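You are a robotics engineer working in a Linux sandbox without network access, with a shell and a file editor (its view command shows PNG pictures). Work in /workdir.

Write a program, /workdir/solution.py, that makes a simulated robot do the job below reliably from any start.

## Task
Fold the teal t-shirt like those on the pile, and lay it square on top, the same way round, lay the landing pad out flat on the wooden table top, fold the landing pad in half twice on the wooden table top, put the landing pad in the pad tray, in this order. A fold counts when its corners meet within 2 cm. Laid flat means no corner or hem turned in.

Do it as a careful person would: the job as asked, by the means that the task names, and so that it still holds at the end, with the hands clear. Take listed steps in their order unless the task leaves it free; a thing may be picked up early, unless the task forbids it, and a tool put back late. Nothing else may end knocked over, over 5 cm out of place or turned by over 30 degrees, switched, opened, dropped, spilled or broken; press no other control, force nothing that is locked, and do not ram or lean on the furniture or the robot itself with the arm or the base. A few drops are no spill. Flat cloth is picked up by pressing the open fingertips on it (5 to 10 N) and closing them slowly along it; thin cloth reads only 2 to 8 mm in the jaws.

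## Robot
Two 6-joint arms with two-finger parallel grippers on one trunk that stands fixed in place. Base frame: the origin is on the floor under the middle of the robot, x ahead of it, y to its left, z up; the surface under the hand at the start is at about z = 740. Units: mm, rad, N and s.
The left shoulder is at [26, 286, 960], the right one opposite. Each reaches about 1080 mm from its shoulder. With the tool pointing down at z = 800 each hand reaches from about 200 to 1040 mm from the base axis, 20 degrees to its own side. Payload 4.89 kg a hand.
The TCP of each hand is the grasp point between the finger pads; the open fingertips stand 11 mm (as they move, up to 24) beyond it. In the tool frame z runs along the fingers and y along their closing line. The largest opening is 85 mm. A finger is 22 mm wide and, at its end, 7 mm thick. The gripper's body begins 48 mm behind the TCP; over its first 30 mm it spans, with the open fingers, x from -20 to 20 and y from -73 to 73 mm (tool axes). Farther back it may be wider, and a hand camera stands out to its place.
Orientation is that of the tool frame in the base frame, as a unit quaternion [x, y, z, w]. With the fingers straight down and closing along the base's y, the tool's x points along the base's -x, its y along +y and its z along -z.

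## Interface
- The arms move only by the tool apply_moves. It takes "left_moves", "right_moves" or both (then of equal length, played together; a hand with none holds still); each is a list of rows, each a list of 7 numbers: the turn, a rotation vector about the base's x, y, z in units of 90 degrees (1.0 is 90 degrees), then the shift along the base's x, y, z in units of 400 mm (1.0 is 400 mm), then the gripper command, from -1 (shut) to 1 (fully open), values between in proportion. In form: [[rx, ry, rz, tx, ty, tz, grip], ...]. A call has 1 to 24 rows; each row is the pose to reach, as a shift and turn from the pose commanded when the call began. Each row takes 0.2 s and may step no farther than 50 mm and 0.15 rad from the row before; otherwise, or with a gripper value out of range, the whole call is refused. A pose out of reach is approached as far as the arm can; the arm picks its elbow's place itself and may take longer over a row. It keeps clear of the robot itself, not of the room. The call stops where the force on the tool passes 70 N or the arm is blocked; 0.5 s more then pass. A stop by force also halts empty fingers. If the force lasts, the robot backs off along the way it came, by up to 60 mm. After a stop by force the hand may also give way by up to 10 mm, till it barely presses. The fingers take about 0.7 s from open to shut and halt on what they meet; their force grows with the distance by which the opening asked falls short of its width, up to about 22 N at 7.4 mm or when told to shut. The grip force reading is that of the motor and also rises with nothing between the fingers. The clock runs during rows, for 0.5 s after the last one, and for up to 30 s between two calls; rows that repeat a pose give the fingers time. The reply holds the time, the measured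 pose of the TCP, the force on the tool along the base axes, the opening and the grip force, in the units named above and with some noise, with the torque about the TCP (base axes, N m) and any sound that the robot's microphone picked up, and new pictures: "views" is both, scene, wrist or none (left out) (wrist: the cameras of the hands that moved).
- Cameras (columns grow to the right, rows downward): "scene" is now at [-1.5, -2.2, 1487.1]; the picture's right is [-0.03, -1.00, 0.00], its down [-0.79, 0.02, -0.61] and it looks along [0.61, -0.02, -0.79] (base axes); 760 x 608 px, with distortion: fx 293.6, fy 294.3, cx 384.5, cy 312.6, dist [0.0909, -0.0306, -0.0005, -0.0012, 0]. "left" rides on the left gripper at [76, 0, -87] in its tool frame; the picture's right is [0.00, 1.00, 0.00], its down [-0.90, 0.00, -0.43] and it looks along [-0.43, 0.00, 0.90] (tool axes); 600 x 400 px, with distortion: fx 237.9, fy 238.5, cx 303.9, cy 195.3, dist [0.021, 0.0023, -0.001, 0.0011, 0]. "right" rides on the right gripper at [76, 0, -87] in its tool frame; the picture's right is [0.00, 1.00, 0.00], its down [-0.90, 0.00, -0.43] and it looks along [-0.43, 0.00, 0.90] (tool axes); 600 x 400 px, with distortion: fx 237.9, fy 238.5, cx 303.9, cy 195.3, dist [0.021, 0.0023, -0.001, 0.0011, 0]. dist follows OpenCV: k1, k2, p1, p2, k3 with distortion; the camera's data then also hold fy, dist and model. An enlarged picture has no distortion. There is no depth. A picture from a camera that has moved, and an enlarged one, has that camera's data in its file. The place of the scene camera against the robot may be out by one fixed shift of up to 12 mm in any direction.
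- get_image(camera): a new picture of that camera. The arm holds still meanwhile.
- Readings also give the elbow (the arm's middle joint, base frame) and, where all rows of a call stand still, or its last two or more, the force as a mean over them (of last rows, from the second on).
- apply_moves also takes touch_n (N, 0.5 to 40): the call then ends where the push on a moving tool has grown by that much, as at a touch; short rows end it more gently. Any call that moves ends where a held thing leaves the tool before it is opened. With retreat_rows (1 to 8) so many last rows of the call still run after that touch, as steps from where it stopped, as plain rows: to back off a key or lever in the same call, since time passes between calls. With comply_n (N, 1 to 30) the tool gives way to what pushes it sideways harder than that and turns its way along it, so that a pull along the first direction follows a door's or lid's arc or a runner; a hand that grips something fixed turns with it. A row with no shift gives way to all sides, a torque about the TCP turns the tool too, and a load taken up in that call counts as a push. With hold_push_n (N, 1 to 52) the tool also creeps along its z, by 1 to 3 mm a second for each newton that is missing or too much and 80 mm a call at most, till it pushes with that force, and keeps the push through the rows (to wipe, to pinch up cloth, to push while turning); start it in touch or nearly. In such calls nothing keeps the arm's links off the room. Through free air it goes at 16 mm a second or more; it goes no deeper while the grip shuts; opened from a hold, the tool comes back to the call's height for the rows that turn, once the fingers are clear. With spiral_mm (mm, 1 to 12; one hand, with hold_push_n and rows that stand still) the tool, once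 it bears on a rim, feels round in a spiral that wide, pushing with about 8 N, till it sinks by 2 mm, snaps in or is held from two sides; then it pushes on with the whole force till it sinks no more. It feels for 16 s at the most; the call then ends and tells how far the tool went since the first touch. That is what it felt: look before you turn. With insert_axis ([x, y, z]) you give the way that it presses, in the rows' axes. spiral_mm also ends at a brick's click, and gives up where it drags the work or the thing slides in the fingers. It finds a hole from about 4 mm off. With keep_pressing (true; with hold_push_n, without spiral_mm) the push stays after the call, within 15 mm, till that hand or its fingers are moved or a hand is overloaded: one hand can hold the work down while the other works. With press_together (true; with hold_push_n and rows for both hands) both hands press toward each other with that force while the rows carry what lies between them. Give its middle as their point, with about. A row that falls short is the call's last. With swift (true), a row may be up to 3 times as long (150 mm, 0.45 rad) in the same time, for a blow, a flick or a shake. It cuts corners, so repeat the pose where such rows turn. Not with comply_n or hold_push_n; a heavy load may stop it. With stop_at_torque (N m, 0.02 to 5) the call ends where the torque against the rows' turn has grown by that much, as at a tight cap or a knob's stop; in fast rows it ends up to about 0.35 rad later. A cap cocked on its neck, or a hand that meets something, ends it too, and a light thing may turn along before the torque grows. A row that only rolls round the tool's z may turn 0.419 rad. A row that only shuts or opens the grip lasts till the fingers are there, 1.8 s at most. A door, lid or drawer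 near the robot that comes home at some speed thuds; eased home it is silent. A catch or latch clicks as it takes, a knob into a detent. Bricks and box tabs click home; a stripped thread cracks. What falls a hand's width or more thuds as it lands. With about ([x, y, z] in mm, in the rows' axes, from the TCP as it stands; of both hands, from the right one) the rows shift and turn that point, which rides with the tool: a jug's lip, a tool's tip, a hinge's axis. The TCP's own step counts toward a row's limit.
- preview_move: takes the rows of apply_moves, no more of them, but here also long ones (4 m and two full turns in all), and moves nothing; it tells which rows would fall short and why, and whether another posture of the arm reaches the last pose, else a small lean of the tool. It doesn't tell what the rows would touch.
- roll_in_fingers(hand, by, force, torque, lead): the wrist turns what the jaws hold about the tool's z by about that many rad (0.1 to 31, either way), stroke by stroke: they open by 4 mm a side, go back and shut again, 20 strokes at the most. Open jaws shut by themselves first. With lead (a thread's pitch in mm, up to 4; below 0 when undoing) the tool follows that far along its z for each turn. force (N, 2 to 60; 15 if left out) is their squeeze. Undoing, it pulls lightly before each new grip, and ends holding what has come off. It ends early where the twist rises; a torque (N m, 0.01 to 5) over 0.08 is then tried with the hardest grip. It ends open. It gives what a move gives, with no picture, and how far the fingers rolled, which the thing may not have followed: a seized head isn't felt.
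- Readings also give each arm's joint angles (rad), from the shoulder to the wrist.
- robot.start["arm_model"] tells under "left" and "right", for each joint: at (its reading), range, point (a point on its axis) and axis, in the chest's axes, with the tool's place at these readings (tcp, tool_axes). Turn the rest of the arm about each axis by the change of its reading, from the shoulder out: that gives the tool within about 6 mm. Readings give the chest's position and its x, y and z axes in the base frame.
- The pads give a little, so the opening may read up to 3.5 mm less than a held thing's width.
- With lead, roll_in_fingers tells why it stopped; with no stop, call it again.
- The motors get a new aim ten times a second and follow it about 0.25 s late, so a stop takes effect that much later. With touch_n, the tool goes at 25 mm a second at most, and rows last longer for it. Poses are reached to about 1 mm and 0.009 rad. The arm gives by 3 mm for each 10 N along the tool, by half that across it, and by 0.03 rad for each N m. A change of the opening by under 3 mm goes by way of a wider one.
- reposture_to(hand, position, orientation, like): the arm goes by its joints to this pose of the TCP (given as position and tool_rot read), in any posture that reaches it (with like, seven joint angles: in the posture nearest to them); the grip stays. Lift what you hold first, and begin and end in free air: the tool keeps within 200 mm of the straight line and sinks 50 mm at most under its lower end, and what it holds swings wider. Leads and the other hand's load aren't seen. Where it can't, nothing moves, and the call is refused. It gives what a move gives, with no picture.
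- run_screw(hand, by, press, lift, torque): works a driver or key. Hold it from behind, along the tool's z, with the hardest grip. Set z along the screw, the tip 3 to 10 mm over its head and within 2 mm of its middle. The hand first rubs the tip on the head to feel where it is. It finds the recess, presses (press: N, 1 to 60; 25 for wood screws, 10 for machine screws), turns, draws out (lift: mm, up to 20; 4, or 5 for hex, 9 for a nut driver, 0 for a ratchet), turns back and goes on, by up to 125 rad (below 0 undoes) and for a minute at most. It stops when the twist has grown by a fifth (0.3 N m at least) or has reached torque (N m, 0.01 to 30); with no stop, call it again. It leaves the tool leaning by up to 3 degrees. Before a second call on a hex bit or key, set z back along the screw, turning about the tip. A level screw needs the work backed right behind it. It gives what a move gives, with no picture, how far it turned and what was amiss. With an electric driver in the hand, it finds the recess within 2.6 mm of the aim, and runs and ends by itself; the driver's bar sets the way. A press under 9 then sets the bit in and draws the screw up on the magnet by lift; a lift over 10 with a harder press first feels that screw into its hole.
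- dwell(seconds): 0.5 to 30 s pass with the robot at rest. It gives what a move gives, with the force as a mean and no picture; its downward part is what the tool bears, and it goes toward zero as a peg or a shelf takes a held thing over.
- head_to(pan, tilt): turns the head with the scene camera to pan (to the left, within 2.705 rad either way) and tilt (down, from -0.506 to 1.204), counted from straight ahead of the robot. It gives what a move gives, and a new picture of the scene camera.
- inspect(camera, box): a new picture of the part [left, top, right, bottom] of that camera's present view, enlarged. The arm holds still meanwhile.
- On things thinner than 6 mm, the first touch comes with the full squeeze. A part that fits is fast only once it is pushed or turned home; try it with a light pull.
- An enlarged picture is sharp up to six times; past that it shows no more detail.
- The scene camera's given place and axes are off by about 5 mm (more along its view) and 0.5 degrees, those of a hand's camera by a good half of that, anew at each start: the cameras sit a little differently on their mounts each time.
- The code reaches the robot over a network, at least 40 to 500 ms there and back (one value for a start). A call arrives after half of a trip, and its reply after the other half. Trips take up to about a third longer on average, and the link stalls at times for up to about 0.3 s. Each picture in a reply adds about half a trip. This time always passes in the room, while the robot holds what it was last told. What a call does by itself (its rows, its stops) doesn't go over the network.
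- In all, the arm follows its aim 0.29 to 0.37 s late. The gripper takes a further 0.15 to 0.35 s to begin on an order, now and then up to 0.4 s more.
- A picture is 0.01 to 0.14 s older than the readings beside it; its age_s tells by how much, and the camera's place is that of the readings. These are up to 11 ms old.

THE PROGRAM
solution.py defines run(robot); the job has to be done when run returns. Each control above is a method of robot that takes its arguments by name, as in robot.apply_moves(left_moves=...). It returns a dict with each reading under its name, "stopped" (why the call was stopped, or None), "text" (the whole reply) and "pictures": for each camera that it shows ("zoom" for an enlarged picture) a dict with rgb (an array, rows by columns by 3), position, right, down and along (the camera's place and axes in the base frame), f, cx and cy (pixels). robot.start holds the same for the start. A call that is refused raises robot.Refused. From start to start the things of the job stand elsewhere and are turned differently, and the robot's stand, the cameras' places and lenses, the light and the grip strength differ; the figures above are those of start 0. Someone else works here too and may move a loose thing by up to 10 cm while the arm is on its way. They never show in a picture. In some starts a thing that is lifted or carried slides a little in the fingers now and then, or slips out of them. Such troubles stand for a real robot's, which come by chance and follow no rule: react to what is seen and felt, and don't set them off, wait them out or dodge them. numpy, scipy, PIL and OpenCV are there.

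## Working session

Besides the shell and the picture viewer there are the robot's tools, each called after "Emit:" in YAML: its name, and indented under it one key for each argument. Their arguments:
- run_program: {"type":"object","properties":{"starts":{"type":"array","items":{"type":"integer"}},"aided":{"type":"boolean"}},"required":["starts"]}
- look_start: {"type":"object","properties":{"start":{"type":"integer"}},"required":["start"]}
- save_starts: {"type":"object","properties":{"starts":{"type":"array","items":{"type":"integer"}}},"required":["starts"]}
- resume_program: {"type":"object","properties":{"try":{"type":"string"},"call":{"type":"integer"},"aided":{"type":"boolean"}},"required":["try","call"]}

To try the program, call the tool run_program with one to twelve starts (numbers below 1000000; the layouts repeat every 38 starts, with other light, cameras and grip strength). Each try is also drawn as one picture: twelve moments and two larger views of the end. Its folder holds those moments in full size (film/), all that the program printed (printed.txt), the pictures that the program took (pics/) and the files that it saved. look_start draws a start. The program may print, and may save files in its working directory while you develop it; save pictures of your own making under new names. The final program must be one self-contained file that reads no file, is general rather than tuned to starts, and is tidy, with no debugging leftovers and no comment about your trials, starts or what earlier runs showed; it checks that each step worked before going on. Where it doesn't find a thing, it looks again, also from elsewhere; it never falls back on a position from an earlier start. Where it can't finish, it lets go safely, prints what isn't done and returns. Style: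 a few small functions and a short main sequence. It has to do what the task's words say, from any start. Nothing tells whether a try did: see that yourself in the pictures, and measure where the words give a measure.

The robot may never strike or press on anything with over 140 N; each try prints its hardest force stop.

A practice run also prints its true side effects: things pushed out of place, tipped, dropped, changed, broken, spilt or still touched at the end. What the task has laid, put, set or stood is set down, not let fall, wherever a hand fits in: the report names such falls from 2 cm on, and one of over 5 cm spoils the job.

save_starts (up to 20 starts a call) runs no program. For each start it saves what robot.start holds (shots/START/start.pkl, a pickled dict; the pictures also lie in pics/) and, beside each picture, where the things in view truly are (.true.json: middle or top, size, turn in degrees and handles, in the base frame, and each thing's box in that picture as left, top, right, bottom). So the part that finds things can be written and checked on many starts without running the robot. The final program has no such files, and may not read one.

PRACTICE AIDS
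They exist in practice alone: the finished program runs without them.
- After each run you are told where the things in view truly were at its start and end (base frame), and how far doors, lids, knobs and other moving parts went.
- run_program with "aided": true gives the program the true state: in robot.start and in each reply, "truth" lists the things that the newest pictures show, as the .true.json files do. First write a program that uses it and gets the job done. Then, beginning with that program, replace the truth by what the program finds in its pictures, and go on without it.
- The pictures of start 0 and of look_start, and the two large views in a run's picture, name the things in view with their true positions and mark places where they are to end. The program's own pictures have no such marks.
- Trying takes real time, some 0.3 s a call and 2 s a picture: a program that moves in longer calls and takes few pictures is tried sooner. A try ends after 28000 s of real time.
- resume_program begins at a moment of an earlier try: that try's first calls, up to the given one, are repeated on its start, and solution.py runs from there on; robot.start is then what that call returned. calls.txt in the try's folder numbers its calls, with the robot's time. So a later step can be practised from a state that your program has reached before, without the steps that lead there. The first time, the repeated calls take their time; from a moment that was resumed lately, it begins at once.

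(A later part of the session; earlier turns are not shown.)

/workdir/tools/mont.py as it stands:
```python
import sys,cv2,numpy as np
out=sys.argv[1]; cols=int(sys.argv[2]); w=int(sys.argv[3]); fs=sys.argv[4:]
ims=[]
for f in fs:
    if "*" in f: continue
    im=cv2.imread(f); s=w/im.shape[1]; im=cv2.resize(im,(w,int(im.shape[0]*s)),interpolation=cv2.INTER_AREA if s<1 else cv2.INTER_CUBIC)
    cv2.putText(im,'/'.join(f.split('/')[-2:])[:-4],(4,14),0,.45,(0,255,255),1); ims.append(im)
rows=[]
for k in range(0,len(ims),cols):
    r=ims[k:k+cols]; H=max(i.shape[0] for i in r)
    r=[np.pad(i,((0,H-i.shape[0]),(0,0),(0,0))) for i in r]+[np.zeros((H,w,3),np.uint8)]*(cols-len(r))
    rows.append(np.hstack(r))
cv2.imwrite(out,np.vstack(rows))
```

```bash
cd /workdir; cat src/30_cloth* src/40_shirt*
```

```text
# ---------------------------------------------------------------- handling cloth

# Ways to lay hanging cloth down: (u, height, lean along u, v) of the hands, in the frame that the cloth is to fill
SIDES_UNDER = [(120, 345, 0, 0), (-75, 151, 0, 0), (70, 14, 0.6, 0)]
HEM_UNDER = [(130, 205, 0, 0), (120, 195, 0, 0), (-95, 25, -0.6, 0)]
SPREAD = [(-220, 460, 0, 0), (-215, 350, 0, 0), (119, 45, 0, 0), (159, 12, 0, 0)]
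DOUBLED = [(150, 210, 0, 0), (85, 160, 0, 0), (10, 85, -0.3, 0), (-75, 11, -0.6, 0)]
# Ways to draw a pack into its place: (u, height) of the hand, counted from where it belongs
ONTO_PILE = [(-110, PILE_TOP + 58), (-22, PILE_TOP + 52), (-2, PILE_TOP + 20)]
INTO_TRAY = [(-136, TRAY_RIM + 37), (-41, TRAY_RIM + 10), (14, 12)]
# Turns of the two hands that make their jaws close along u, or across it
CLOSING = (0, 0, 0.33, 0.67, 1, 1, 1)
ALONG, ACROSS = (-QUARTER, QUARTER), (0, 0)


def abreast(frame, half, u, height, lean=0.0, v=0.0, turns=ALONG, opening=0.0):
    """Both hands side by side in a frame; they lean apart if they are close."""
    tilt = np.interp(half, (90, 130), (0.2, 0)) * abs(np.sin(turns[0]))
    return {h: pose(frame.at(u, v + SIDE[h] * half), height, frame.angle + turn, (lean, SIDE[h] * tilt) @ frame.axes, opening)
            for h, turn in zip(HANDS, turns)}


def between(left, right):
    """The frame and the half distance of two hands at these places."""
    return Frame((left + right) / 2, wrap(heading(left - right) - QUARTER)), np.linalg.norm(left - right) / 2


def halving(frame):
    """Both hands at the line that halves a rectangle."""
    return [abreast(frame.lengthwise(), frame.size.min() / 2 - 20, 0, 0)]


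class Bench:
    """The robot at its table."""

    def __init__(self, robot):
        self.arms = Arms(robot)
        self.eye = Eye(robot, self.arms)
        self.table, self.seen, self.pinched = None, {}, []

    def find(self, thing, height, near=None):
        self.seen[thing] = self.eye.find(thing, height, near)
        return self.seen[thing]

    def room(self, thing, wish, steps):
        """The frame nearest to the wish that is free for a thing and lets the arms run steps(frame)."""
        others = [hull(o) for name, o in self.seen.items() if name != thing]
        shifts = itertools.product(range(-300, 301, 30), range(-510, 511, 30), range(-300, 301, 75))
        for margin, (x, y, turn) in itertools.product((25, 0), sorted(shifts, key=np.linalg.norm)):
            frame = Frame(wish.centre + (x, y), wish.angle + turn / 500, wish.size)
            if (all(depth(self.table, p) > margin and all(depth(o, p) < -10 - margin for o in others) for p in frame.rim())
                    and all(map(feasible, steps(frame)))):
                return frame
        raise Failed(f"there is no room for the {thing}")

    def approach(self, thing, grips):
        """Brings the hands over their places, and makes sure that the thing is still there."""
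        self.arms.go(*({h: moved(p, z * UP) for h, p in grips.items()} for z in (130, 65)))
        self.eye.confirm(self.seen[thing], min(p[2] for p in grips.values()))

    def pinch(self, grips, toward=None, push=7.5):
        """Presses the open fingers on the cloth and shuts them; a finger on the side `toward` stays in its place."""
        arms = self.arms
        self.pinched = [p[:2] for p in grips.values()]
        arms.go({h: moved(p, rotation(p).apply(shortfall(p[6]) * UP)) for h, p in grips.items()}, pace=25)
        now = arms.laden = {h: arms.at(h) for h in grips}
        shut = {h: moved(p, opening=0) for h, p in now.items()}
        for h, p in now.items() if toward is not None else ():
            jaws = unit(p[3] + QUARTER)
            shut[h][:2] += np.sign((toward - p[:2]) @ jaws) * (p[6] / 2 - 3) * jaws
        arms.play([{h: p + part * (shut[h] - p) for h, p in now.items()}
                   for part in ((0, 0, 1, 1) if toward is None else CLOSING)], hold_push_n=push)
        arms.play([{h: moved(arms.at(h), 1.5 * UP) for h in grips}] * 3)
        require(arms.holding(grips), "a pinch missed the cloth")

    def unpinch(self, opening, height):
        """Sets the fingertips on the table and opens them along it, which takes the pleat out."""
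        now = {h: self.arms.at(h) for h in self.arms.laden}
        self.arms.go(*({h: moved(p, (height - shortfall(o) - p[2]) * UP, o) for h, p in now.items()}
                       for o in (0, 0, opening / 2, opening, opening + 10)), pace=8)
        self.arms.let_go(opening + 10)

    def wipe(self, thing, start, end, push=6):
        """Presses shut fingers on the cloth and slides it along the table."""
        self.approach(thing, start)
        self.arms.go(start, pace=25)
        start, end = eased(start), eased(end)
        self.arms.play([{h: p + (end[h] - p) * part for h, p in start.items()}
                        for part in np.r_[0, 0, np.linspace(0, 1, 14)]], hold_push_n=push)
        self.arms.go({h: moved(self.arms.at(h), 50 * UP) for h in end})

    def take(self, thing, left, right, height=2, turns=ALONG, slack=15):
        """Pinches cloth at two places, raises it a little and draws it taut."""
        frame, half = between(left, right)
        inward = 21 if turns == ACROSS else 0
        grips = abreast(frame, half, 0, height, turns=turns, opening=48)
        self.approach(thing, grips)
        self.pinch(grips, frame.centre if inward else None)
        for half in half - inward + np.arange(0, slack + 1, 3 if slack < 20 else 6):
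            self.arms.go(*[abreast(frame, half, 0, 60, turns=turns)] * 4)
            require(self.arms.holding(HANDS), "the cloth slipped out")
            if self.arms.tension() > 2:
                break

    def lay(self, thing, wish, way, next_steps=halving):
        """Lifts what both hands hold till it hangs, and lays it down near the wish, in reach for the next steps."""
        here, half = between(*(self.arms.at(h)[:2] for h in HANDS))
        half -= max(self.arms.tension() - 4, 0) / 1.5
        turns = [self.arms.at(h)[3] - here.angle for h in HANDS]

        def steps(frame):
            return [abreast(frame, half, *point, turns) for point in way]
        frame = self.room(thing, wish, lambda f: steps(f) + next_steps(f))
        first, *rest = steps(frame)
        halfway = Frame((3 * here.centre + frame.at(way[0][0])) / 4, (3 * here.angle + frame.angle) / 4)
        self.arms.go(abreast(halfway, half, 0, way[0][1], turns=turns), *[first] * 5, pace=28)
        self.arms.go(*rest, pace=18 if way[0][1] < 300 else 22)
        self.pinched = [p[:2] for p in rest[-1].values()]
        return frame

    def smooth_out(self, ahead):
        """Undoes the pleats of two pinches: the fingers open on the table while the hands move apart."""
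        frame, half = between(*(self.arms.at(h)[:2] for h in HANDS))
        self.arms.go(abreast(frame, half, 0, 2, turns=ACROSS), pace=10)
        self.arms.play([eased(abreast(frame, half + 27 * part, ahead * u, 2 - 4 * part ** 2, turns=ACROSS, opening=54 * part))
                        for part, u in zip((0, 0, 0.2, 0.4, 0.6, 0.8, 1, 1, 1, 1), (0,) * 7 + (7, 14, 21))], hold_push_n=5)
        self.arms.let_go(54)

    def tow(self, hand, pack, goal, onto, way):
        """Draws the folded cloth that a hand holds from the frame `pack` up into the frame `goal`."""
        held = self.arms.at(hand)

        def at(frame, ahead, height):
            return {hand: pose(frame.at(*pack.local(held[:2]) + (ahead, 0)), height, held[3] + frame.angle - pack.angle)}
        run_up = np.clip(-goal.local(pack.centre)[0] - 40, 140, 300)
        self.arms.go(at(pack, 5, held[2] + 47), at(goal, -run_up, way[0][1]), pace=18)
        require(self.arms.holding([hand]), "the cloth slipped out")
        self.eye.confirm(self.seen[onto], 20)
        self.arms.go(*(at(goal, *point) for point in way), pace=16)
        self.arms.let_go(30)


# ---------------------------------------------------------------- the t-shirt

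def survey(bench):
    bench.eye.calibrate()
    bench.arms.park()
    wood = bench.eye.look().outlines(["wood"], 0)
    require(wood, "the table is nowhere to be seen")
    bench.table = hull(np.vstack(wood))
    bench.find("tray", TRAY_RIM - 10)
    bench.find("pad", 2)
    bench.find("t-shirt", 3)
    return find_pile(bench, PILE_TOP - 8)


def find_pile(bench, height):
    """The frame of what tops the pile, as the right hand's camera sees it from above."""
    def seen_from(place):
        bench.arms.go({"right": pose(place + (25, 0), 290, 0, (0.1, 0), 85)})
        patches = bench.eye.from_hand("right").outlines(COLOURS["t-shirt"], height)
        return [o for o in patches if "t-shirt" not in bench.seen or depth(bench.seen["t-shirt"], o.mean(0)) < -40]
    for place in np.array([(520, -650), (600, -400), (650, -100)]):
        for rough in seen_from(place):
            for outline in seen_from(rough.mean(0)):
                if depth(outline, rough.mean(0)) > 0:
                    bench.seen["pile"] = outline
                    return Frame.fitted(outline, 0)
    raise Failed("the pile is nowhere to be seen")


def fold_sides(bench, pile):
    """Lifts the shirt by its left fold line and lays it down with both sides underneath."""
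    outline = bench.find("t-shirt", 3)
    shirt = Frame.fitted(outline, pile.angle)
    hem = -shirt.size[0] / 2
    line = shirt.edges(outline, hem + 100).mean() + 0.45 * pile.size[1]
    shoulder, hem = shirt.turned(-1).edges(outline, -line)
    bench.take("t-shirt", shirt.at(hem + 16, line), shirt.at(shoulder - 18, line), 4, (-QUARTER, -QUARTER))
    wish = Frame(shirt.at(30, -40), 0.87, (pile.size[1], shoulder - hem))
    laid = bench.lay("t-shirt", wish, SIDES_UNDER)
    bench.arms.let_go(26)
    strip = Frame.fitted(bench.find("t-shirt", 10, laid.centre), laid.angle - QUARTER)
    require(abs(strip.size[1] - pile.size[1]) < 45 and strip.size[0] > 1.7 * pile.size[0], "the shirt's sides are not folded")
    return strip


def fold_across(bench, strip, pile):
    """Lifts the strip by its middle and lays it beside the pile, the hem under the neck."""
    outline = bench.find("t-shirt", 10, strip.centre)
    strip = Frame.fitted(outline, strip.angle)
    left, right = strip.edges(outline, 0)
    bench.take("t-shirt", strip.at(0, left - 20), strip.at(0, right + 20), 8, slack=0)
    laid = bench.lay("t-shirt", Frame(pile.at(0, 340), pile.angle, pile.size), HEM_UNDER)
    bench.arms.let_go(26)
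    pack = Frame.fitted(bench.find("t-shirt", 16, laid.centre), laid.angle)
    require(np.abs(pack.size - pile.size).max() < 45, "the shirt is not folded across")
    return pack


def stack(bench, pack):
    pack = Frame.fitted(bench.find("t-shirt", 16, pack.centre), pack.angle)
    pile = find_pile(bench, PILE_TOP - 8)
    grip = {"right": pose(pack.at(0, 38 - pack.size[1] / 2), 14, pack.angle, opening=56)}
    bench.approach("t-shirt", grip)
    bench.pinch(grip)
    bench.tow("right", pack.turned(-1), pile.turned(-1), "pile", ONTO_PILE)
    del bench.seen["t-shirt"]
    bench.arms.park()
    top = find_pile(bench, PILE_TOP + 16)
    require(np.linalg.norm(top.centre - pile.centre) < 30 and (top.size < pile.size + 45).all(), "the shirt is not square on the pile")
```

```bash
cd /workdir; cat src/50_flat* src/60_fold* src/70_job*
```

```text
# ---------------------------------------------------------------- laying the landing pad out

def corners(outline):
    """The outline's pointed corners: their tips, their inward directions and how far they are from square."""
    before, after = (np.roll(outline, k, 0) - outline for k in (10, -10))
    sense = np.sign(cv2.contourArea(np.float32(outline), True))
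    angles = np.angle((before @ [1, 1j]) / (after @ [1, 1j])) * sense % (2 * np.pi)
    tips = np.flatnonzero((angles == ndimage.minimum_filter1d(angles, 21, mode="wrap")) & (angles < 2.4))
    return [(outline[i], unit(heading(before[i] + after[i])), abs(angles[i] - QUARTER)) for i in tips]


def farthest(outline, angle):
    return outline[np.argmax(outline @ unit(angle))]


def white_print(bench, outline):
    """The places on the pad that show its print."""
    places = outline.mean(0) + np.mgrid[-300:301:6, -300:301:6].reshape(2, -1).T
    return np.reshape([p for p in places[bench.eye.view.shows(["grey"], places, 4)] if depth(outline, p) > 3], (-1, 2))


def own_corners(bench, outline):
    """The outline's corners, each with a doubt that it is one of the pad's own, which are square and far from the print."""
    white = white_print(bench, outline)
    return [(tip, inward, 40 * odd + BARE_CORNER - np.linalg.norm(white - tip, axis=1).min(initial=BARE_CORNER))
            for tip, inward, odd in corners(outline) if depth(hull(outline), tip) < 5]


def in_the_clear(bench, place):
    return depth(bench.table, place) > 25 and depth(bench.seen["tray"], place) < -50


def open_space(bench):
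    return bench.room("pad", Frame((560, -30), 0, (PAD_SIDE + 20, PAD_SIDE + 20)), lambda frame: [])


def draw_in(bench, outline):
    """Slides the pad by its leading part toward the open table, holding the tray down if the two touch."""
    way = heading(open_space(bench).centre - outline.mean(0))
    place = farthest(outline, way)
    place = place + 50 * unit(heading(outline.mean(0) - place))
    tray, holding = bench.seen["tray"], {}
    if max(depth(tray, p) for p in outline) > -25:
        holding = {"left": pose(tray.mean(0) + 70 * unit(heading(outline.mean(0) - tray.mean(0))), TRAY_FLOOR + 2)}
    hand = "left" if place[1] > 0 and not holding else "right"
    bench.wipe("pad", {**holding, hand: pose(place, 3)}, {**holding, hand: pose(place + 130 * unit(way), 3)}, 10)


def draw_out(bench, outline):
    """Opens a gathered pad by sliding its near corners apart, and then the ends of a diagonal."""
    line, half = between(*(farthest(outline, a) - 20 * unit(a) for a in (1.5 * QUARTER, 2.5 * QUARTER)))

    def apart(frame):
        return [abreast(frame, PAD_SIDE / 2 - 12, 0, 3, turns=ACROSS)]
    goal = bench.room("pad", Frame(line.at(10, -120), line.angle, (40, PAD_SIDE)), apart)
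    bench.wipe("pad", abreast(line, half, 0, 3, turns=ACROSS), *apart(goal), 5)
    outline = bench.find("pad", 2)
    near, far = (farthest(outline, a) - inset * unit(a) for a, inset in ((1.5 * QUARTER, 20), (-0.27 * QUARTER, 38)))
    bench.wipe("pad", *({"left": pose(near, 3), "right": pose(p, 5)} for p in (far, near + 470 * unit(heading(far - near)))), 5)


def corner_grips(bench, outline):
    """Places to pinch at the two corners that most likely end one edge."""
    choices = []
    for left, right in itertools.permutations(own_corners(bench, outline), 2):
        edge, half = between(left[0], right[0])
        grips = [left[0] + 22 * left[1] - 22 * edge.axes[1], right[0] + 22 * right[1] + 22 * edge.axes[1]]
        line, apart = between(*grips)
        body = edge.local(outline)[:, 0]
        if (90 < half < 210 and abs(edge.angle) < (0.8 if body.mean() > 0 else 1.9)
                and all(feasible(abreast(line, apart - w, 0, 0, turns=ACROSS), 0) for w in (0, 20))):
            pleats = sum(np.linalg.norm(p - q) < 70 for p in grips for q in bench.pinched)
            cramped = sum(not in_the_clear(bench, p) for p in grips)
            awkward = 50 * cramped + 10 * (pleats + abs(edge.angle) + 2 * (body.mean() > 0))
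            choices.append((left[2] + right[2] + awkward + min(body.max(), -body.min()) - half, grips))
    return min(choices, key=lambda choice: choice[0])[1] if choices else []


def hang_out(bench):
    """Lifts the pad by two corners and lays it down face up."""
    outline = bench.find("pad", 2)
    grips = corner_grips(bench, outline)
    if not (grips and all(in_the_clear(bench, p) for p in grips)):
        draw_in(bench, outline)
        raise Failed("the pad's corners were not free")
    line, half = between(*grips)
    face_up = len(white_print(bench, outline)) > 80
    ahead = 1 if (line.local(outline.mean(0))[0] < 0) == face_up else -1
    bench.take("pad", *grips, turns=ACROSS, slack=0.7 * PAD_SIDE - half)
    wish = Frame((560, -30), 1.3 * round(line.angle / QUARTER) * (ahead > 0), (PAD_SIDE + 20, PAD_SIDE + 20))
    bench.lay("pad", wish, np.multiply(SPREAD, (ahead, 1, 1, 1)))
    bench.smooth_out(ahead)


def lay_flat(bench):
    bench.find("tray", TRAY_RIM - 10)
    outline = bench.find("pad", 2)
    if area(outline) < 0.45 * PAD_SIDE ** 2:
        draw_out(bench, outline)
    attempt(4, hang_out, bench)
    outline = bench.find("pad", 2)
    flat = Frame.fitted(outline, 0)
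    rim = Frame(flat.centre, flat.angle, (PAD_SIDE, PAD_SIDE)).rim()
    require(min(depth(outline, p) for p in rim) > -20 and area(outline) > 0.95 * PAD_SIDE ** 2, "the pad does not lie flat")
    return flat


def shake_out(bench):
    """Lifts the pad by the top layer of one of its own corners, far from the print, till all folds fall open."""
    outline = bench.find("pad", 4)
    free = [corner for corner in own_corners(bench, outline) if in_the_clear(bench, corner[0] + 42 * corner[1])]
    require(free, "the pad's corners are not free")
    tip, inward, _ = min(free, key=lambda corner: corner[2])
    grip = {"left": pose(tip + 42 * inward, 4, wrap(heading(inward), np.pi), opening=46)}
    bench.approach("pad", grip)
    bench.pinch(grip)
    space = open_space(bench)
    bench.arms.go({"left": moved(grip["left"], 250 * UP, 0)}, {"left": pose(space.at(-120, 170), 580, -0.8)}, pace=30)
    bench.arms.go({"left": pose(space.at(-130, 150), 470, -0.8)}, {"left": pose(space.at(160, -160), 20, -0.8)}, pace=22)
    bench.unpinch(46, 3)


# ---------------------------------------------------------------- folding the landing pad

def corner_stack(bench, stack, floor):
    """The top layer's corner and the corners that show beside it, in the frame `stack`, whose u points out of the pad."""
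    bench.arms.go({"left": pose(stack.at(-35), 80, wrap(stack.angle - np.pi), opening=60)}, pace=30)
    view = bench.eye.from_hand("left", (200, 70, 410, 228))
    layers, whole = view.layers(floor + 5), view.outlines(COLOURS["pad"], floor + 2, 500)
    require(layers and whole, "the pad's corners are not where they were")
    top = stack.local(farthest(layers[0], stack.angle)) + (2, 0)
    tips = [stack.local(tip) for tip, inward, _ in corners(evenly(whole[0], 0.6)) if inward @ stack.axes[0] < -0.6]
    return top, [tip for tip in tips if np.linalg.norm(tip - top) > 5 and tip[0] > -30]


def even_corners(bench, angle, floor=0, enough=13):
    """Shifts the top layer till the corners that lie at this angle from the pad's middle meet."""
    stack = Frame(farthest(bench.find("pad", floor + 3), angle), angle)
    yaw = wrap(angle - np.pi)
    bench.arms.go({"left": pose(stack.at(-35), 140, yaw, opening=60)})
    for shifts in range(5):
        top, others = corner_stack(bench, stack, floor)
        apart = max(np.linalg.norm(a - b) for a in others + [top] for b in others + [top])
        shift = np.mean(others or [top], 0) - (4, 0) - top
        require(apart < 55, "the pad's corners are far apart")
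        if apart < enough or np.linalg.norm(shift) < 6 or shifts == 4:
            return apart
        bench.pinch({"left": pose(stack.at(*top - (42, 0)), floor + 8, yaw, opening=44)}, push=5)
        bench.arms.go(*({"left": pose(stack.at(*top - (42, 0) + part * shift), floor + 18, yaw)} for part in (0, 0.7)), pace=8)
        bench.unpinch(44, floor + 7)


def swing(frame, half, turn):
    """The left hand on its way round the middle of the first fold."""
    height = np.interp(turn, (0, 0.35, 2.6, np.pi), (11, HIGH, HIGH, 24))
    lean = np.interp(turn, (0, 0.5), (0.6, -0.5))
    spoke = Frame(frame.at(-75 - 15 * np.sin(turn) + END[0] * turn / np.pi, END[1] * turn / np.pi), frame.angle + QUARTER - turn)
    return {"left": pose(spoke.at(np.sqrt(half ** 2 - height ** 2)), height, spoke.angle, lean * spoke.axes[1]),
            "right": parked("right")}


HIGH, END = 60, (0, 0)


def fold_once(bench):
    """Lifts the pad by its middle and lays it down doubled; the left hand keeps hold of its end of the fold."""
    outline = bench.find("pad", 2)
    flat = Frame.fitted(outline, 0)
    left, right = flat.edges(outline, 0)
    bench.take("pad", flat.at(-5, left - 17), flat.at(1, right + 17), turns=(QUARTER, QUARTER))
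    laid = bench.lay("pad", Frame((560, 0), -0.5, (PAD_SIDE / 2, PAD_SIDE)), DOUBLED,
                     lambda frame: [swing(frame, 175, turn) for turn in (1, 2, 3)])
    require(bench.arms.holding(HANDS), "the cloth slipped out")
    bench.arms.let_go(26, ["right"])
    bench.arms.go({"right": moved(bench.arms.at("right"), 100 * UP)}, {"right": parked("right")})
    return laid


def fold_again(bench, laid):
    """Leads the held end of the fold round to the other end, which rolls one half over onto the other."""
    half = laid.local(bench.arms.at("left")[:2])[1]
    bench.arms.go(*(swing(laid, half, turn) for turn in np.linspace(0, np.pi, 19)[1:]), pace=20)
    bench.arms.let_go(26)
    return Frame.fitted(bench.find("pad", 10), laid.angle + QUARTER)


def fold_pad(bench, first):
    if not next(first, False):
        attempt(3, shake_out, bench)
    attempt(4, lay_flat, bench)
    pack = fold_again(bench, attempt(3, fold_once, bench))
    require(np.abs(pack.size - PAD_SIDE / 2).max() < 28, "the folds came out askew")
    require(attempt(3, even_corners, bench, pack.angle + 2.5 * QUARTER) < MEET, "the corners do not meet")
    return pack


def put_in_tray(bench, pack):
    outline = bench.find("pad", 10)
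    pack = Frame.fitted(outline, pack.angle)
    tray = Frame.fitted(bench.find("tray", TRAY_RIM - 10), heading(bench.seen["tray"].mean(0) - pack.at(-200)))
    fold = pack.turned(-1).edges(outline, 0)[0]
    grip = {"left": pose(pack.at(fold - 4), 8, pack.angle - QUARTER, opening=44)}
    bench.approach("pad", grip)
    bench.pinch(grip, pack.centre)
    bench.tow("left", pack, tray, "tray", INTO_TRAY)
    require((np.abs(tray.local(bench.find("pad", 14))) < tray.size / 2 - 5).all(), "the pad is not inside the tray")
    return tray


# ---------------------------------------------------------------- the job

def attempt(tries, step, bench, *known):
    """Repeats a step till it works; after a failure the hands first set down what they hold."""
    for left in reversed(range(tries)):
        try:
            return step(bench, *known)
        except (Failed, bench.arms.robot.Refused) as why:
            print(f"{step.__name__}: {why}")
            bench.arms.put_down()
            require(left, why)


def run(robot):
    bench = Bench(robot)
    to_do = ["fold the t-shirt", "lay it on the pile", "lay out and fold the landing pad", "put it in the tray"]
    try:
        pile = attempt(2, survey, bench)
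        strip = attempt(3, fold_sides, bench, pile)
        shirt = attempt(3, fold_across, bench, strip, pile)
        to_do.pop(0)
        attempt(3, stack, bench, shirt)
        to_do.pop(0)
        pad = attempt(4, fold_pad, bench, iter([True]))
        to_do.pop(0)
        tray = attempt(3, put_in_tray, bench, pad)
        apart = attempt(3, even_corners, bench, tray.angle + 2.5 * QUARTER, TRAY_FLOOR)
        bench.arms.park()
        require(apart < MEET, "the corners do not meet in the tray")
        print("The job is done.")
    except (Failed, robot.Refused) as why:
        print(f"Gave up, as {why}. Not done: {', '.join(to_do)}.")
```

```bash
cd /workdir; cat dev/spy.py dev/padonly.py dev/x.py dev/res.py tools/build.sh tools/rb.sh tools/last.sh tools/steps.sh tools/sub.py; ls tools dev
```

```text
import pickle, time, sys, os, re, traceback
T0 = time.time(); BUDGET = 9999
STD = ("time_s", "left_", "right_", "chest", "head", "left joints", "right joints", "stops so far")
np.set_printoptions(suppress=True, precision=2, linewidth=200)
I = lambda v: str(np.round(v).astype(int).tolist()).replace(" ", "")
_m = re.search(r"start(\d+)", os.getcwd()); K = int(_m.group(1)) if _m else 0


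class Spy:
    def __init__(s, robot):
        s.r = robot; s.start = robot.start; s.Refused = robot.Refused; s.truth = {}; s.n = 0; s.calls = 0; s.last = robot.start; s.zoom = None
        sys.stdout = open("log.txt", "w", buffering=1)
        s.note(robot.start)

    def note(s, r):
        t = r.get("truth") or []
        for o in t if isinstance(t, list) else t.get("things", []):
            if o["name"].startswith("folded") and o["centre"][2] < 760: continue
            s.truth.setdefault(o["name"], {}).update(o)
            old = s.truth.get("_" + o["name"])
            if "corners" in o and (old is None or np.abs(np.array(old) - o["own_corners"]).max() > 2):
                s.truth["_" + o["name"]] = o["own_corners"]
                print("    TRUE", o["name"][:4], str([o["own_corners"], o.get("neck"), o["top_z"], o["lies_open"]]).replace(".0,", ",").replace(".0]", "]").replace(" ", ""))

    def __getattr__(s, name):
        def call(**kw):
            if s.last["time_s"] - s.start["time_s"] > BUDGET: raise TimeoutError("budget")
            r = getattr(s.r, name)(**kw)
            s.calls += 1
            if name == "apply_moves":
                s.last = r
                for l in r["text"].split("\n"):
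                    if not l.startswith(STD): print("   ! call", s.calls, l[:200])
                s.say("   hold" if "hold_push_n" in kw else "      ")
            s.zoom = r.get("pictures", {}).get("zoom", s.zoom)
            s.note(r)
            return r
        return call

    def say(s, tag=""):
        L = s.last
        print(tag, "#%d t=%.0f w=%.0f" % (s.calls, L["time_s"], time.time() - T0), *["%s %s F%s o%.1f g%.0f" % (h[0], I(L[h + "_position"]), I(L[h + "_wrist_force"]), L[h + "_opening"], L[h + "_grip_force"]) for h in HANDS])

    def keep(s, name):
        s.n += 1
        name = "%02d_%s" % (s.n, name)
        pickle.dump({**s.zoom, "truth": s.truth, "error": s.bench.eye.error}, open(name + ".pkl", "wb"))
        cv2.imwrite(name + ".png", s.zoom["rgb"][:, :, ::-1])


FITS = []
_fitted = Frame.fitted.__func__
def _fit(cls, outline, near):
    FITS.append(_fitted(cls, outline, near)); return FITS[-1]
Frame.fitted = classmethod(_fit)


def spread(c3):
    d = np.linalg.norm(c3[:, None] - c3, axis=2)
    return d.max() if d.max() < 250 else np.sort(d)[:, 1].max()


def watched(step):
    def inner(bench, *a, **k):
        s = bench.arms.robot; s.bench = bench; name = step.__name__; verdict = "ok"; out = None
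        print("BEGIN", name, "#%d" % s.calls)
        try:
            out = step(bench, *a, **k)
            return out
        except Exception as e:
            verdict = "FAIL " + str(e); raise
        finally:
            if name in ("draw_out", "shake_out") and verdict == "ok": Frame.fitted(bench.find("pad", 2), 0)
            if name == "fold_once" and verdict == "ok": bench.eye.look(out.rim()); FITS.append(out.turned(1))
            if name != "even_corners": s.keep(name)
            f = FITS[-1] if FITS else Frame((0, 0), 0); t = ""
            shirt = name in SHIRT_STEPS
            o = s.truth.get("teal t-shirt" if shirt else "landing pad")
            if name == "corner_stack": f = a[0]; t = "seen %s %s " % (I(out[0]), I(out[1])) if out else ""
            if name == "even_corners" and out is not None: t = "apart %.0f " % out
            if o and name != "survey":
                c3 = np.array(o["own_corners"]); c = f.local(c3[:, :2])
                if shirt: t = "corners %s neck %s" % (I(c), I(f.local(o["neck"][:2])))
                elif name in ("lay_flat", "draw_out", "hang_out", "shake_out"): t = "sides " + I(np.linalg.norm(c - np.roll(c, 1, 0), axis=1)) + " diag " + I(np.linalg.norm(c[:2] - c[2:], axis=1)) + " turn %.1f" % heading((c3[3] - c3[0])[:2])
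                elif name == "fold_once": t = "pairs %s %s max %.0f" % (I(c[0] - c[3]), I(c[1] - c[2]), spread(c3))
                elif name == "corner_stack": t += "true %s z %s max %.0f" % (I(c[[1, 2, 3, 0]]), I(c3[[1, 2, 3, 0], 2] - 740), spread(c3))
                elif name == "take_doubled": t = "centres top %.1f bottom %.1f" % (c[:2, 0].mean(), c[2:, 0].mean())
                else: t += "up %s max %.0f" % (I(c[[2, 3, 0]] - c[1]), spread(c3))
                t += " top %d open %.2f" % (o["top_z"] - 740, o["lies_open"])
            if o and name in ("survey", "stack"): t += " pile " + I(f.local(s.truth["folded teal t-shirt"]["centre"][:2]))
            print("STEP", name, "t=%.0f" % s.last["time_s"], I(f.centre), "%.2f" % f.angle, "size", I(f.size), t, verdict)
    inner.__name__ = step.__name__
    return inner


SHIRT_STEPS = ("survey", "fold_sides", "fold_across", "stack")
for _n in SHIRT_STEPS + ("hang_out", "draw_out", "shake_out", "lay_flat", "fold_once", "fold_again", "corner_stack", "even_corners", "put_in_tray"): globals()[_n] = watched(globals()[_n])
_run = run
def run(robot):
    try: _run(Spy(robot))
    except Exception: print("Gave up", traceback.format_exc()[-400:].replace("\n", "|"))

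def dump(bench):
    a = bench.arms
    o = bench.find("t-shirt", 3); c = o.mean(0); p = bench.seen["pile"].mean(0)
    a.go({"right": pose(c, 100, 0, opening=48)}, {"right": pose(c, 0, 0, opening=48)})
    now = a.at("right"); a.play([{"right": moved(now, opening=x)} for x in (48, 0, 0)], hold_push_n=7.5)
    a.go({"right": pose(c + (0, -100), 330)}, {"right": pose(p + (0, -200), 330)}, {"right": pose(p + (0, -200), 300, opening=60)}, pace=46)
    del bench.seen["t-shirt"]

def snap(bench, name, places, height=10):
    bench.eye.look(places, height); bench.arms.robot.keep(name)

def run(robot):
    bench = Bench(Spy(robot))
    try:
        survey(bench); dump(bench); trial(bench)
    except Exception as e:
        print("Gave up", traceback.format_exc()[-600:] if not isinstance(e, Failed) else e)

STARTS = [76, 78, 79, 80, 83, 84, 85, 86, 88, 89, 92, 98]
VAR = STARTS.index(K) if K in STARTS else 0

def hand_snap(bench, name, hands=HANDS, box=(100, 30, 500, 330)):
    for h in hands:
        bench.eye.robot.inspect(camera=h, box=list(box)); bench.arms.robot.keep(name + "_" + h)

def true_corners(bench):
    return np.array(bench.arms.robot.truth["landing pad"]["own_corners"])


def trial(bench, first=True):
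    pad = attempt(1, fold_pad, bench, iter([first]))
    tray = attempt(2, put_in_tray, bench, pad)
    attempt(2, even_corners, bench, tray.angle + 2.5 * QUARTER, TRAY_FLOOR)
    bench.find("pad", 10); bench.arms.robot.keep("end")

def note(bench, tag, f, pic=True):
    arms = bench.arms
    bench.eye.look(Frame(f.centre, f.angle, (380, 260)).rim(), 40)
    if pic: arms.robot.keep(tag)
    c = true_corners(bench)
    print("STEP", tag, I(f.local(c[:, :2])), I(c[:, 2] - 740), "d03", I(np.r_[f.local(c[0, :2]) - f.local(c[3, :2]), c[0, 2] - c[3, 2]]), "d12", I(np.r_[f.local(c[1, :2]) - f.local(c[2, :2]), c[1, 2] - c[2, 2]]), arms.opening("left"), arms.opening("right"), "T %.1f" % arms.tension(), "top", arms.robot.truth["landing pad"]["top_z"] - 740)


STARTS = [76, 78, 79, 77, 83, 84, 85, 86, 88, 90, 98, 102]
VAR = STARTS.index(K) if K in STARTS else 0; BUDGET = 400
DOUBLED = np.add(DOUBLED, np.outer((25, 25, 13, 0), (0, 0, 0, -(VAR % 3))))
END = [(0, 0), (0, 6)][VAR % 2]
def looked(bench, angle, floor):
    stack = Frame(farthest(bench.find("pad", floor + 3), angle), angle)
    bench.arms.go({"left": pose(stack.at(-35), 140, wrap(angle - np.pi), opening=60)})
    corner_stack(bench, stack, floor)
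def trial(bench):
    print("VAR drift", VAR % 3, END)
    pack = attempt(1, fold_pad, bench, iter([True]))
    looked(bench, pack.angle + 2.5 * QUARTER, 0)
    tray = attempt(1, put_in_tray, bench, pack)
    looked(bench, tray.angle + 2.5 * QUARTER, 4)
def even_corners(*a): return 0

def run(robot):
    robot.start.setdefault("pictures", {})
    for h in HANDS: robot.start["pictures"].setdefault(h, {"rgb": np.zeros((400, 600, 3))})
    bench = Bench(Spy(robot)); bench.arms.robot.bench = bench
    bench.eye.error = np.array(ERRS[K])
    try:
        bench.arms.park(); bench.eye.turn(0)
        bench.table = hull(np.vstack(bench.eye.look().outlines(["wood"], 0)))
        resumed(bench)
    except Exception as e:
        print("Gave up", traceback.format_exc()[-600:] if not isinstance(e, Failed) else e)
#!/bin/sh
cd /workdir && cat src/*.py "$@" > solution.py && python3 -m py_compile solution.py && wc -l solution.py
#!/bin/sh
cd /workdir && tools/build.sh dev/spy.py dev/padonly.py dev/errs.py dev/res.py "$@"; date
#!/bin/sh
cd /workdir && date; d=$(ls -d runs/* | tail -1); echo $d; rm -f $d/*take_doubled.png; grep -E "STEP|Gave|   !|Error" $d/log.txt | cut -c1-200; python3 tools/mont.py my/m.png 4 400 $d/[0-9]*.png
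#!/bin/sh
# steps.sh RUN [pattern]
cd /workdir; for d in runs/$1_*; do echo "== ${d#*start} L$(( ${d#*start} % 38 ))"; grep -E "^(STEP (${2:-.})|VAR|Gave|   !|[A-Za-z]*Error)" $d/log.txt | sed -E 's/^STEP //; s/t=[0-9]+ \[[-0-9,]*\] [-0-9.]* //; s/size \[0,0\] //; s/ ok$//; s/; the commanded.*//; s/ \(the readings.*//; /^(corner_stack|take_d)/s/ top [0-9]+ open [0-9.]+//; s/^corner_stack/ cs/' | cut -c1-170; done
import glob
def sub(a, b):
    hits=[p for p in glob.glob('/workdir/src/*.py') if a in open(p).read()]
    assert len(hits)==1 and open(hits[0]).read().count(a)==1,(a,hits)
    s=open(hits[0]).read(); open(hits[0],'w').write(s.replace(a,b))
def cut(a, z, b):
    """replace from a up to (not including) z"""
    hits=[p for p in glob.glob('/workdir/src/*.py') if a in open(p).read()]
    assert len(hits)==1,(a,hits)
    s=open(hits[0]).read(); i=s.index(a); j=s.index(z,i+1) if z else len(s)
    open(hits[0],'w').write(s[:i]+b+s[j:])
dev:
base.py
dbg.py
e1.py
e10.py
e2.py
e3.py
e4.py
e5.py
e6.py
e7.py
e8.py
e9.py
errs.py
ident.py
once.py
padonly.py
res.py
spy.py
v14.py
v16.py
v17.py
v18.py
v19.py
v20.py
v21.py
v22.py
v23.py
v24.py
v25.py
v26.py
v31.py
v36.py
v40.py
v41.py
v42.py
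v43.py
v45.py
v46.py
v49.py
v50.py
v51.py
x.py

tools:
build.sh
calchk.py
crop.py
ed.py
errs.py
feas.py
fitarm.py
grips.py
hang.py
last.sh
layers.py
lib.py
mont.py
plan.py
probe.py
probe2.py
rb.sh
starts.py
starts2.py
steps.sh
sub.py
toptest.py
vis.py
```

```bash
cd /workdir; ls runs/053_start88 runs/053_start88/pics | head -80; cat runs/053_start88/printed.txt | head -60
```

```text
runs/053_start88:
01_survey.pkl
01_survey.png
02_hang_out.pkl
02_hang_out.png
03_lay_flat.pkl
03_lay_flat.png
04_hang_out.pkl
04_hang_out.png
05_lay_flat.pkl
05_lay_flat.png
06_hang_out.pkl
06_hang_out.png
07_lay_flat.pkl
07_lay_flat.png
08_hang_out.pkl
08_hang_out.png
09_lay_flat.pkl
09_lay_flat.png
calls.txt
film
film.png
log.txt
pics
printed.txt
solution.py

runs/053_start88/pics:
000_left.json
000_left.png
000_right.json
000_right.png
000_scene.json
000_scene.png
001_scene.json
001_scene.png
003_zoom.json
003_zoom.png
004_zoom.json
004_zoom.png
007_zoom.json
007_zoom.png
008_zoom.json
008_zoom.png
010_zoom.json
010_zoom.png
011_zoom.json
011_zoom.png
014_zoom.json
014_zoom.png
015_zoom.json
015_zoom.png
016_zoom.json
016_zoom.png
017_zoom.json
017_zoom.png
018_zoom.json
018_zoom.png
019_zoom.json
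019_zoom.png
020_zoom.json
020_zoom.png
022_zoom.json
022_zoom.png
025_zoom.json
025_zoom.png
027_zoom.json
027_zoom.png
028_zoom.json
028_zoom.png
036_zoom.json
036_zoom.png
037_zoom.json
037_zoom.png
038_zoom.json
038_zoom.png
039_zoom.json
039_zoom.png
040_zoom.json
040_zoom.png
```

```bash
cd /workdir; d=runs/053_start88; python3 tools/mont.py my/m.png 3 500 $d/pics/025_zoom.png $d/pics/040_zoom.png $d/03_lay_flat.png $d/05_lay_flat.png $d/07_lay_flat.png $d/09_lay_flat.png; grep -n -E "BEGIN|STEP|TRUE land|!" $d/log.txt | cut -c1-200 | head -50
```

```text
2:    TRUE land [[[356,395,732],[376,14,741],[754,30,752],[732,410,741]],None,752,1]
3:BEGIN survey #0
10:STEP survey t=22 [591,-604] 0.03 size [203,174]  pile [4,-1] ok
15:    TRUE land [[[356,395,732],[376,14,741],[754,29,749],[732,410,741]],None,749,1]
18:    TRUE land [[[356,395,732],[376,14,741],[754,29,741],[732,410,741]],None,743,1]
20:BEGIN lay_flat #28
22:BEGIN hang_out #33
26:    TRUE land [[[355,390,735],[416,17,741],[712,27,741],[733,404,741]],None,759,0.95]
29:    TRUE land [[[352,377,734],[428,15,778],[691,26,777],[730,392,741]],None,814,0.92]
31:    TRUE land [[[354,376,730],[424,18,781],[698,26,781],[730,390,741]],None,817,0.92]
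33:    TRUE land [[[400,152,877],[465,129,1180],[733,204,1184],[750,261,879]],None,1217,0.18]
35:    TRUE land [[[388,149,741],[543,-151,810],[812,-76,812],[757,231,741]],None,846,0.81]
37:    TRUE land [[[405,106,741],[558,-223,741],[840,-163,741],[770,209,741]],None,771,0.96]
39:    TRUE land [[[405,104,741],[554,-219,740],[845,-161,741],[769,209,741]],None,764,0.95]
41:    TRUE land [[[409,88,741],[556,-240,741],[867,-173,741],[772,196,741]],None,759,0.99]
44:    TRUE land [[[409,88,741],[540,-249,741],[870,-174,741],[771,195,741]],None,760,1]
45:STEP hang_out t=79 [591,-604] 0.03 size [203,174] sides [377,362,338,382] diag [530,500] turn 0.3 top 20 open 1.00 ok
47:STEP lay_flat t=85 [649,-40] 0.29 size [382,381] sides [377,362,338,382] diag [530,500] turn 0.3 top 20 open 1.00 FAIL the pad does not lie flat
49:BEGIN lay_flat #52
50:BEGIN hang_out #56
54:    TRUE land [[[451,100,741],[525,-246,741],[878,-165,741],[732,182,741]],None,758,0.94]
57:    TRUE land [[[458,104,778],[521,-238,741],[874,-153,741],[712,178,775]],None,812,0.9]
59:    TRUE land [[[453,101,783],[521,-238,743],[872,-151,741],[717,178,780]],None,818,0.9]
61:    TRUE land [[[454,102,783],[521,-238,744],[871,-150,741],[721,180,777]],None,818,0.9]
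63:    TRUE land [[[454,-134,1182],[423,-187,889],[758,-269,884],[730,-181,1184]],None,1220,0.24]
65:    TRUE land [[[461,-190,1183],[418,-217,893],[759,-307,877],[729,-265,1178]],None,1218,0.16]
67:    TRUE land [[[538,92,810],[435,-193,750],[767,-292,741],[803,17,810]],None,846,0.75]
69:    TRUE land [[[554,178,741],[438,-171,750],[775,-253,741],[830,83,741]],None,770,0.86]
71:    TRUE land [[[550,179,741],[438,-171,750],[775,-253,741],[830,81,741]],None,765,0.87]
73:    TRUE land [[[517,208,741],[438,-157,750],[779,-236,741],[842,81,742]],None,765,0.92]
76:STEP hang_out t=128 [649,-40] 0.29 size [382,381] sides [347,374,350,323] diag [514,469] turn -0.4 top 25 open 0.92 ok
78:STEP lay_flat t=134 [645,-26] -0.24 size [356,382] sides [347,374,350,323] diag [514,469] turn -0.4 top 25 open 0.92 FAIL the pad does not lie flat
80:BEGIN lay_flat #77
81:BEGIN hang_out #81
84:    TRUE land [[[520,207,741],[438,-157,750],[771,-227,741],[840,77,742]],None,755,0.91]
86:    TRUE land [[[528,207,741],[440,-156,750],[779,-192,741],[824,61,741]],None,760,0.84]
88:    TRUE land [[[533,207,741],[440,-155,750],[779,-192,741],[823,58,741]],None,760,0.84]
90:    TRUE land [[[543,208,741],[449,-153,750],[774,-191,796],[843,63,777]],None,816,0.81]
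92:    TRUE land [[[544,209,741],[455,-152,750],[773,-197,799],[846,73,779]],None,818,0.81]
94:    TRUE land [[[475,168,928],[408,-184,909],[478,-171,1198],[502,107,1177]],None,1217,0.21]
96:    TRUE land [[[394,186,933],[362,-175,909],[409,-163,1199],[417,117,1181]],None,1219,0.19]
98:    TRUE land [[[494,185,741],[444,-174,750],[702,-165,826],[711,115,812]],None,846,0.62]
100:    TRUE land [[[492,191,741],[449,-177,750],[790,-163,750],[785,112,741]],None,772,0.8]
102:    TRUE land [[[489,193,741],[449,-177,750],[792,-163,745],[784,110,741]],None,767,0.82]
104:    TRUE land [[[478,183,741],[465,-186,750],[804,-187,741],[806,125,741]],None,758,0.89]
107:    TRUE land [[[478,183,741],[465,-186,750],[803,-190,741],[806,125,741]],None,759,0.89]
108:STEP hang_out t=173 [645,-26] -0.24 size [356,382] sides [333,369,338,315] diag [495,462] turn -0.2 top 19 open 0.89 ok
110:STEP lay_flat t=178 [637,-20] -0.04 size [344,378] sides [333,369,338,315] diag [495,462] turn -0.2 top 19 open 0.89 FAIL the pad does not lie flat
112:BEGIN lay_flat #101
113:BEGIN hang_out #105
```

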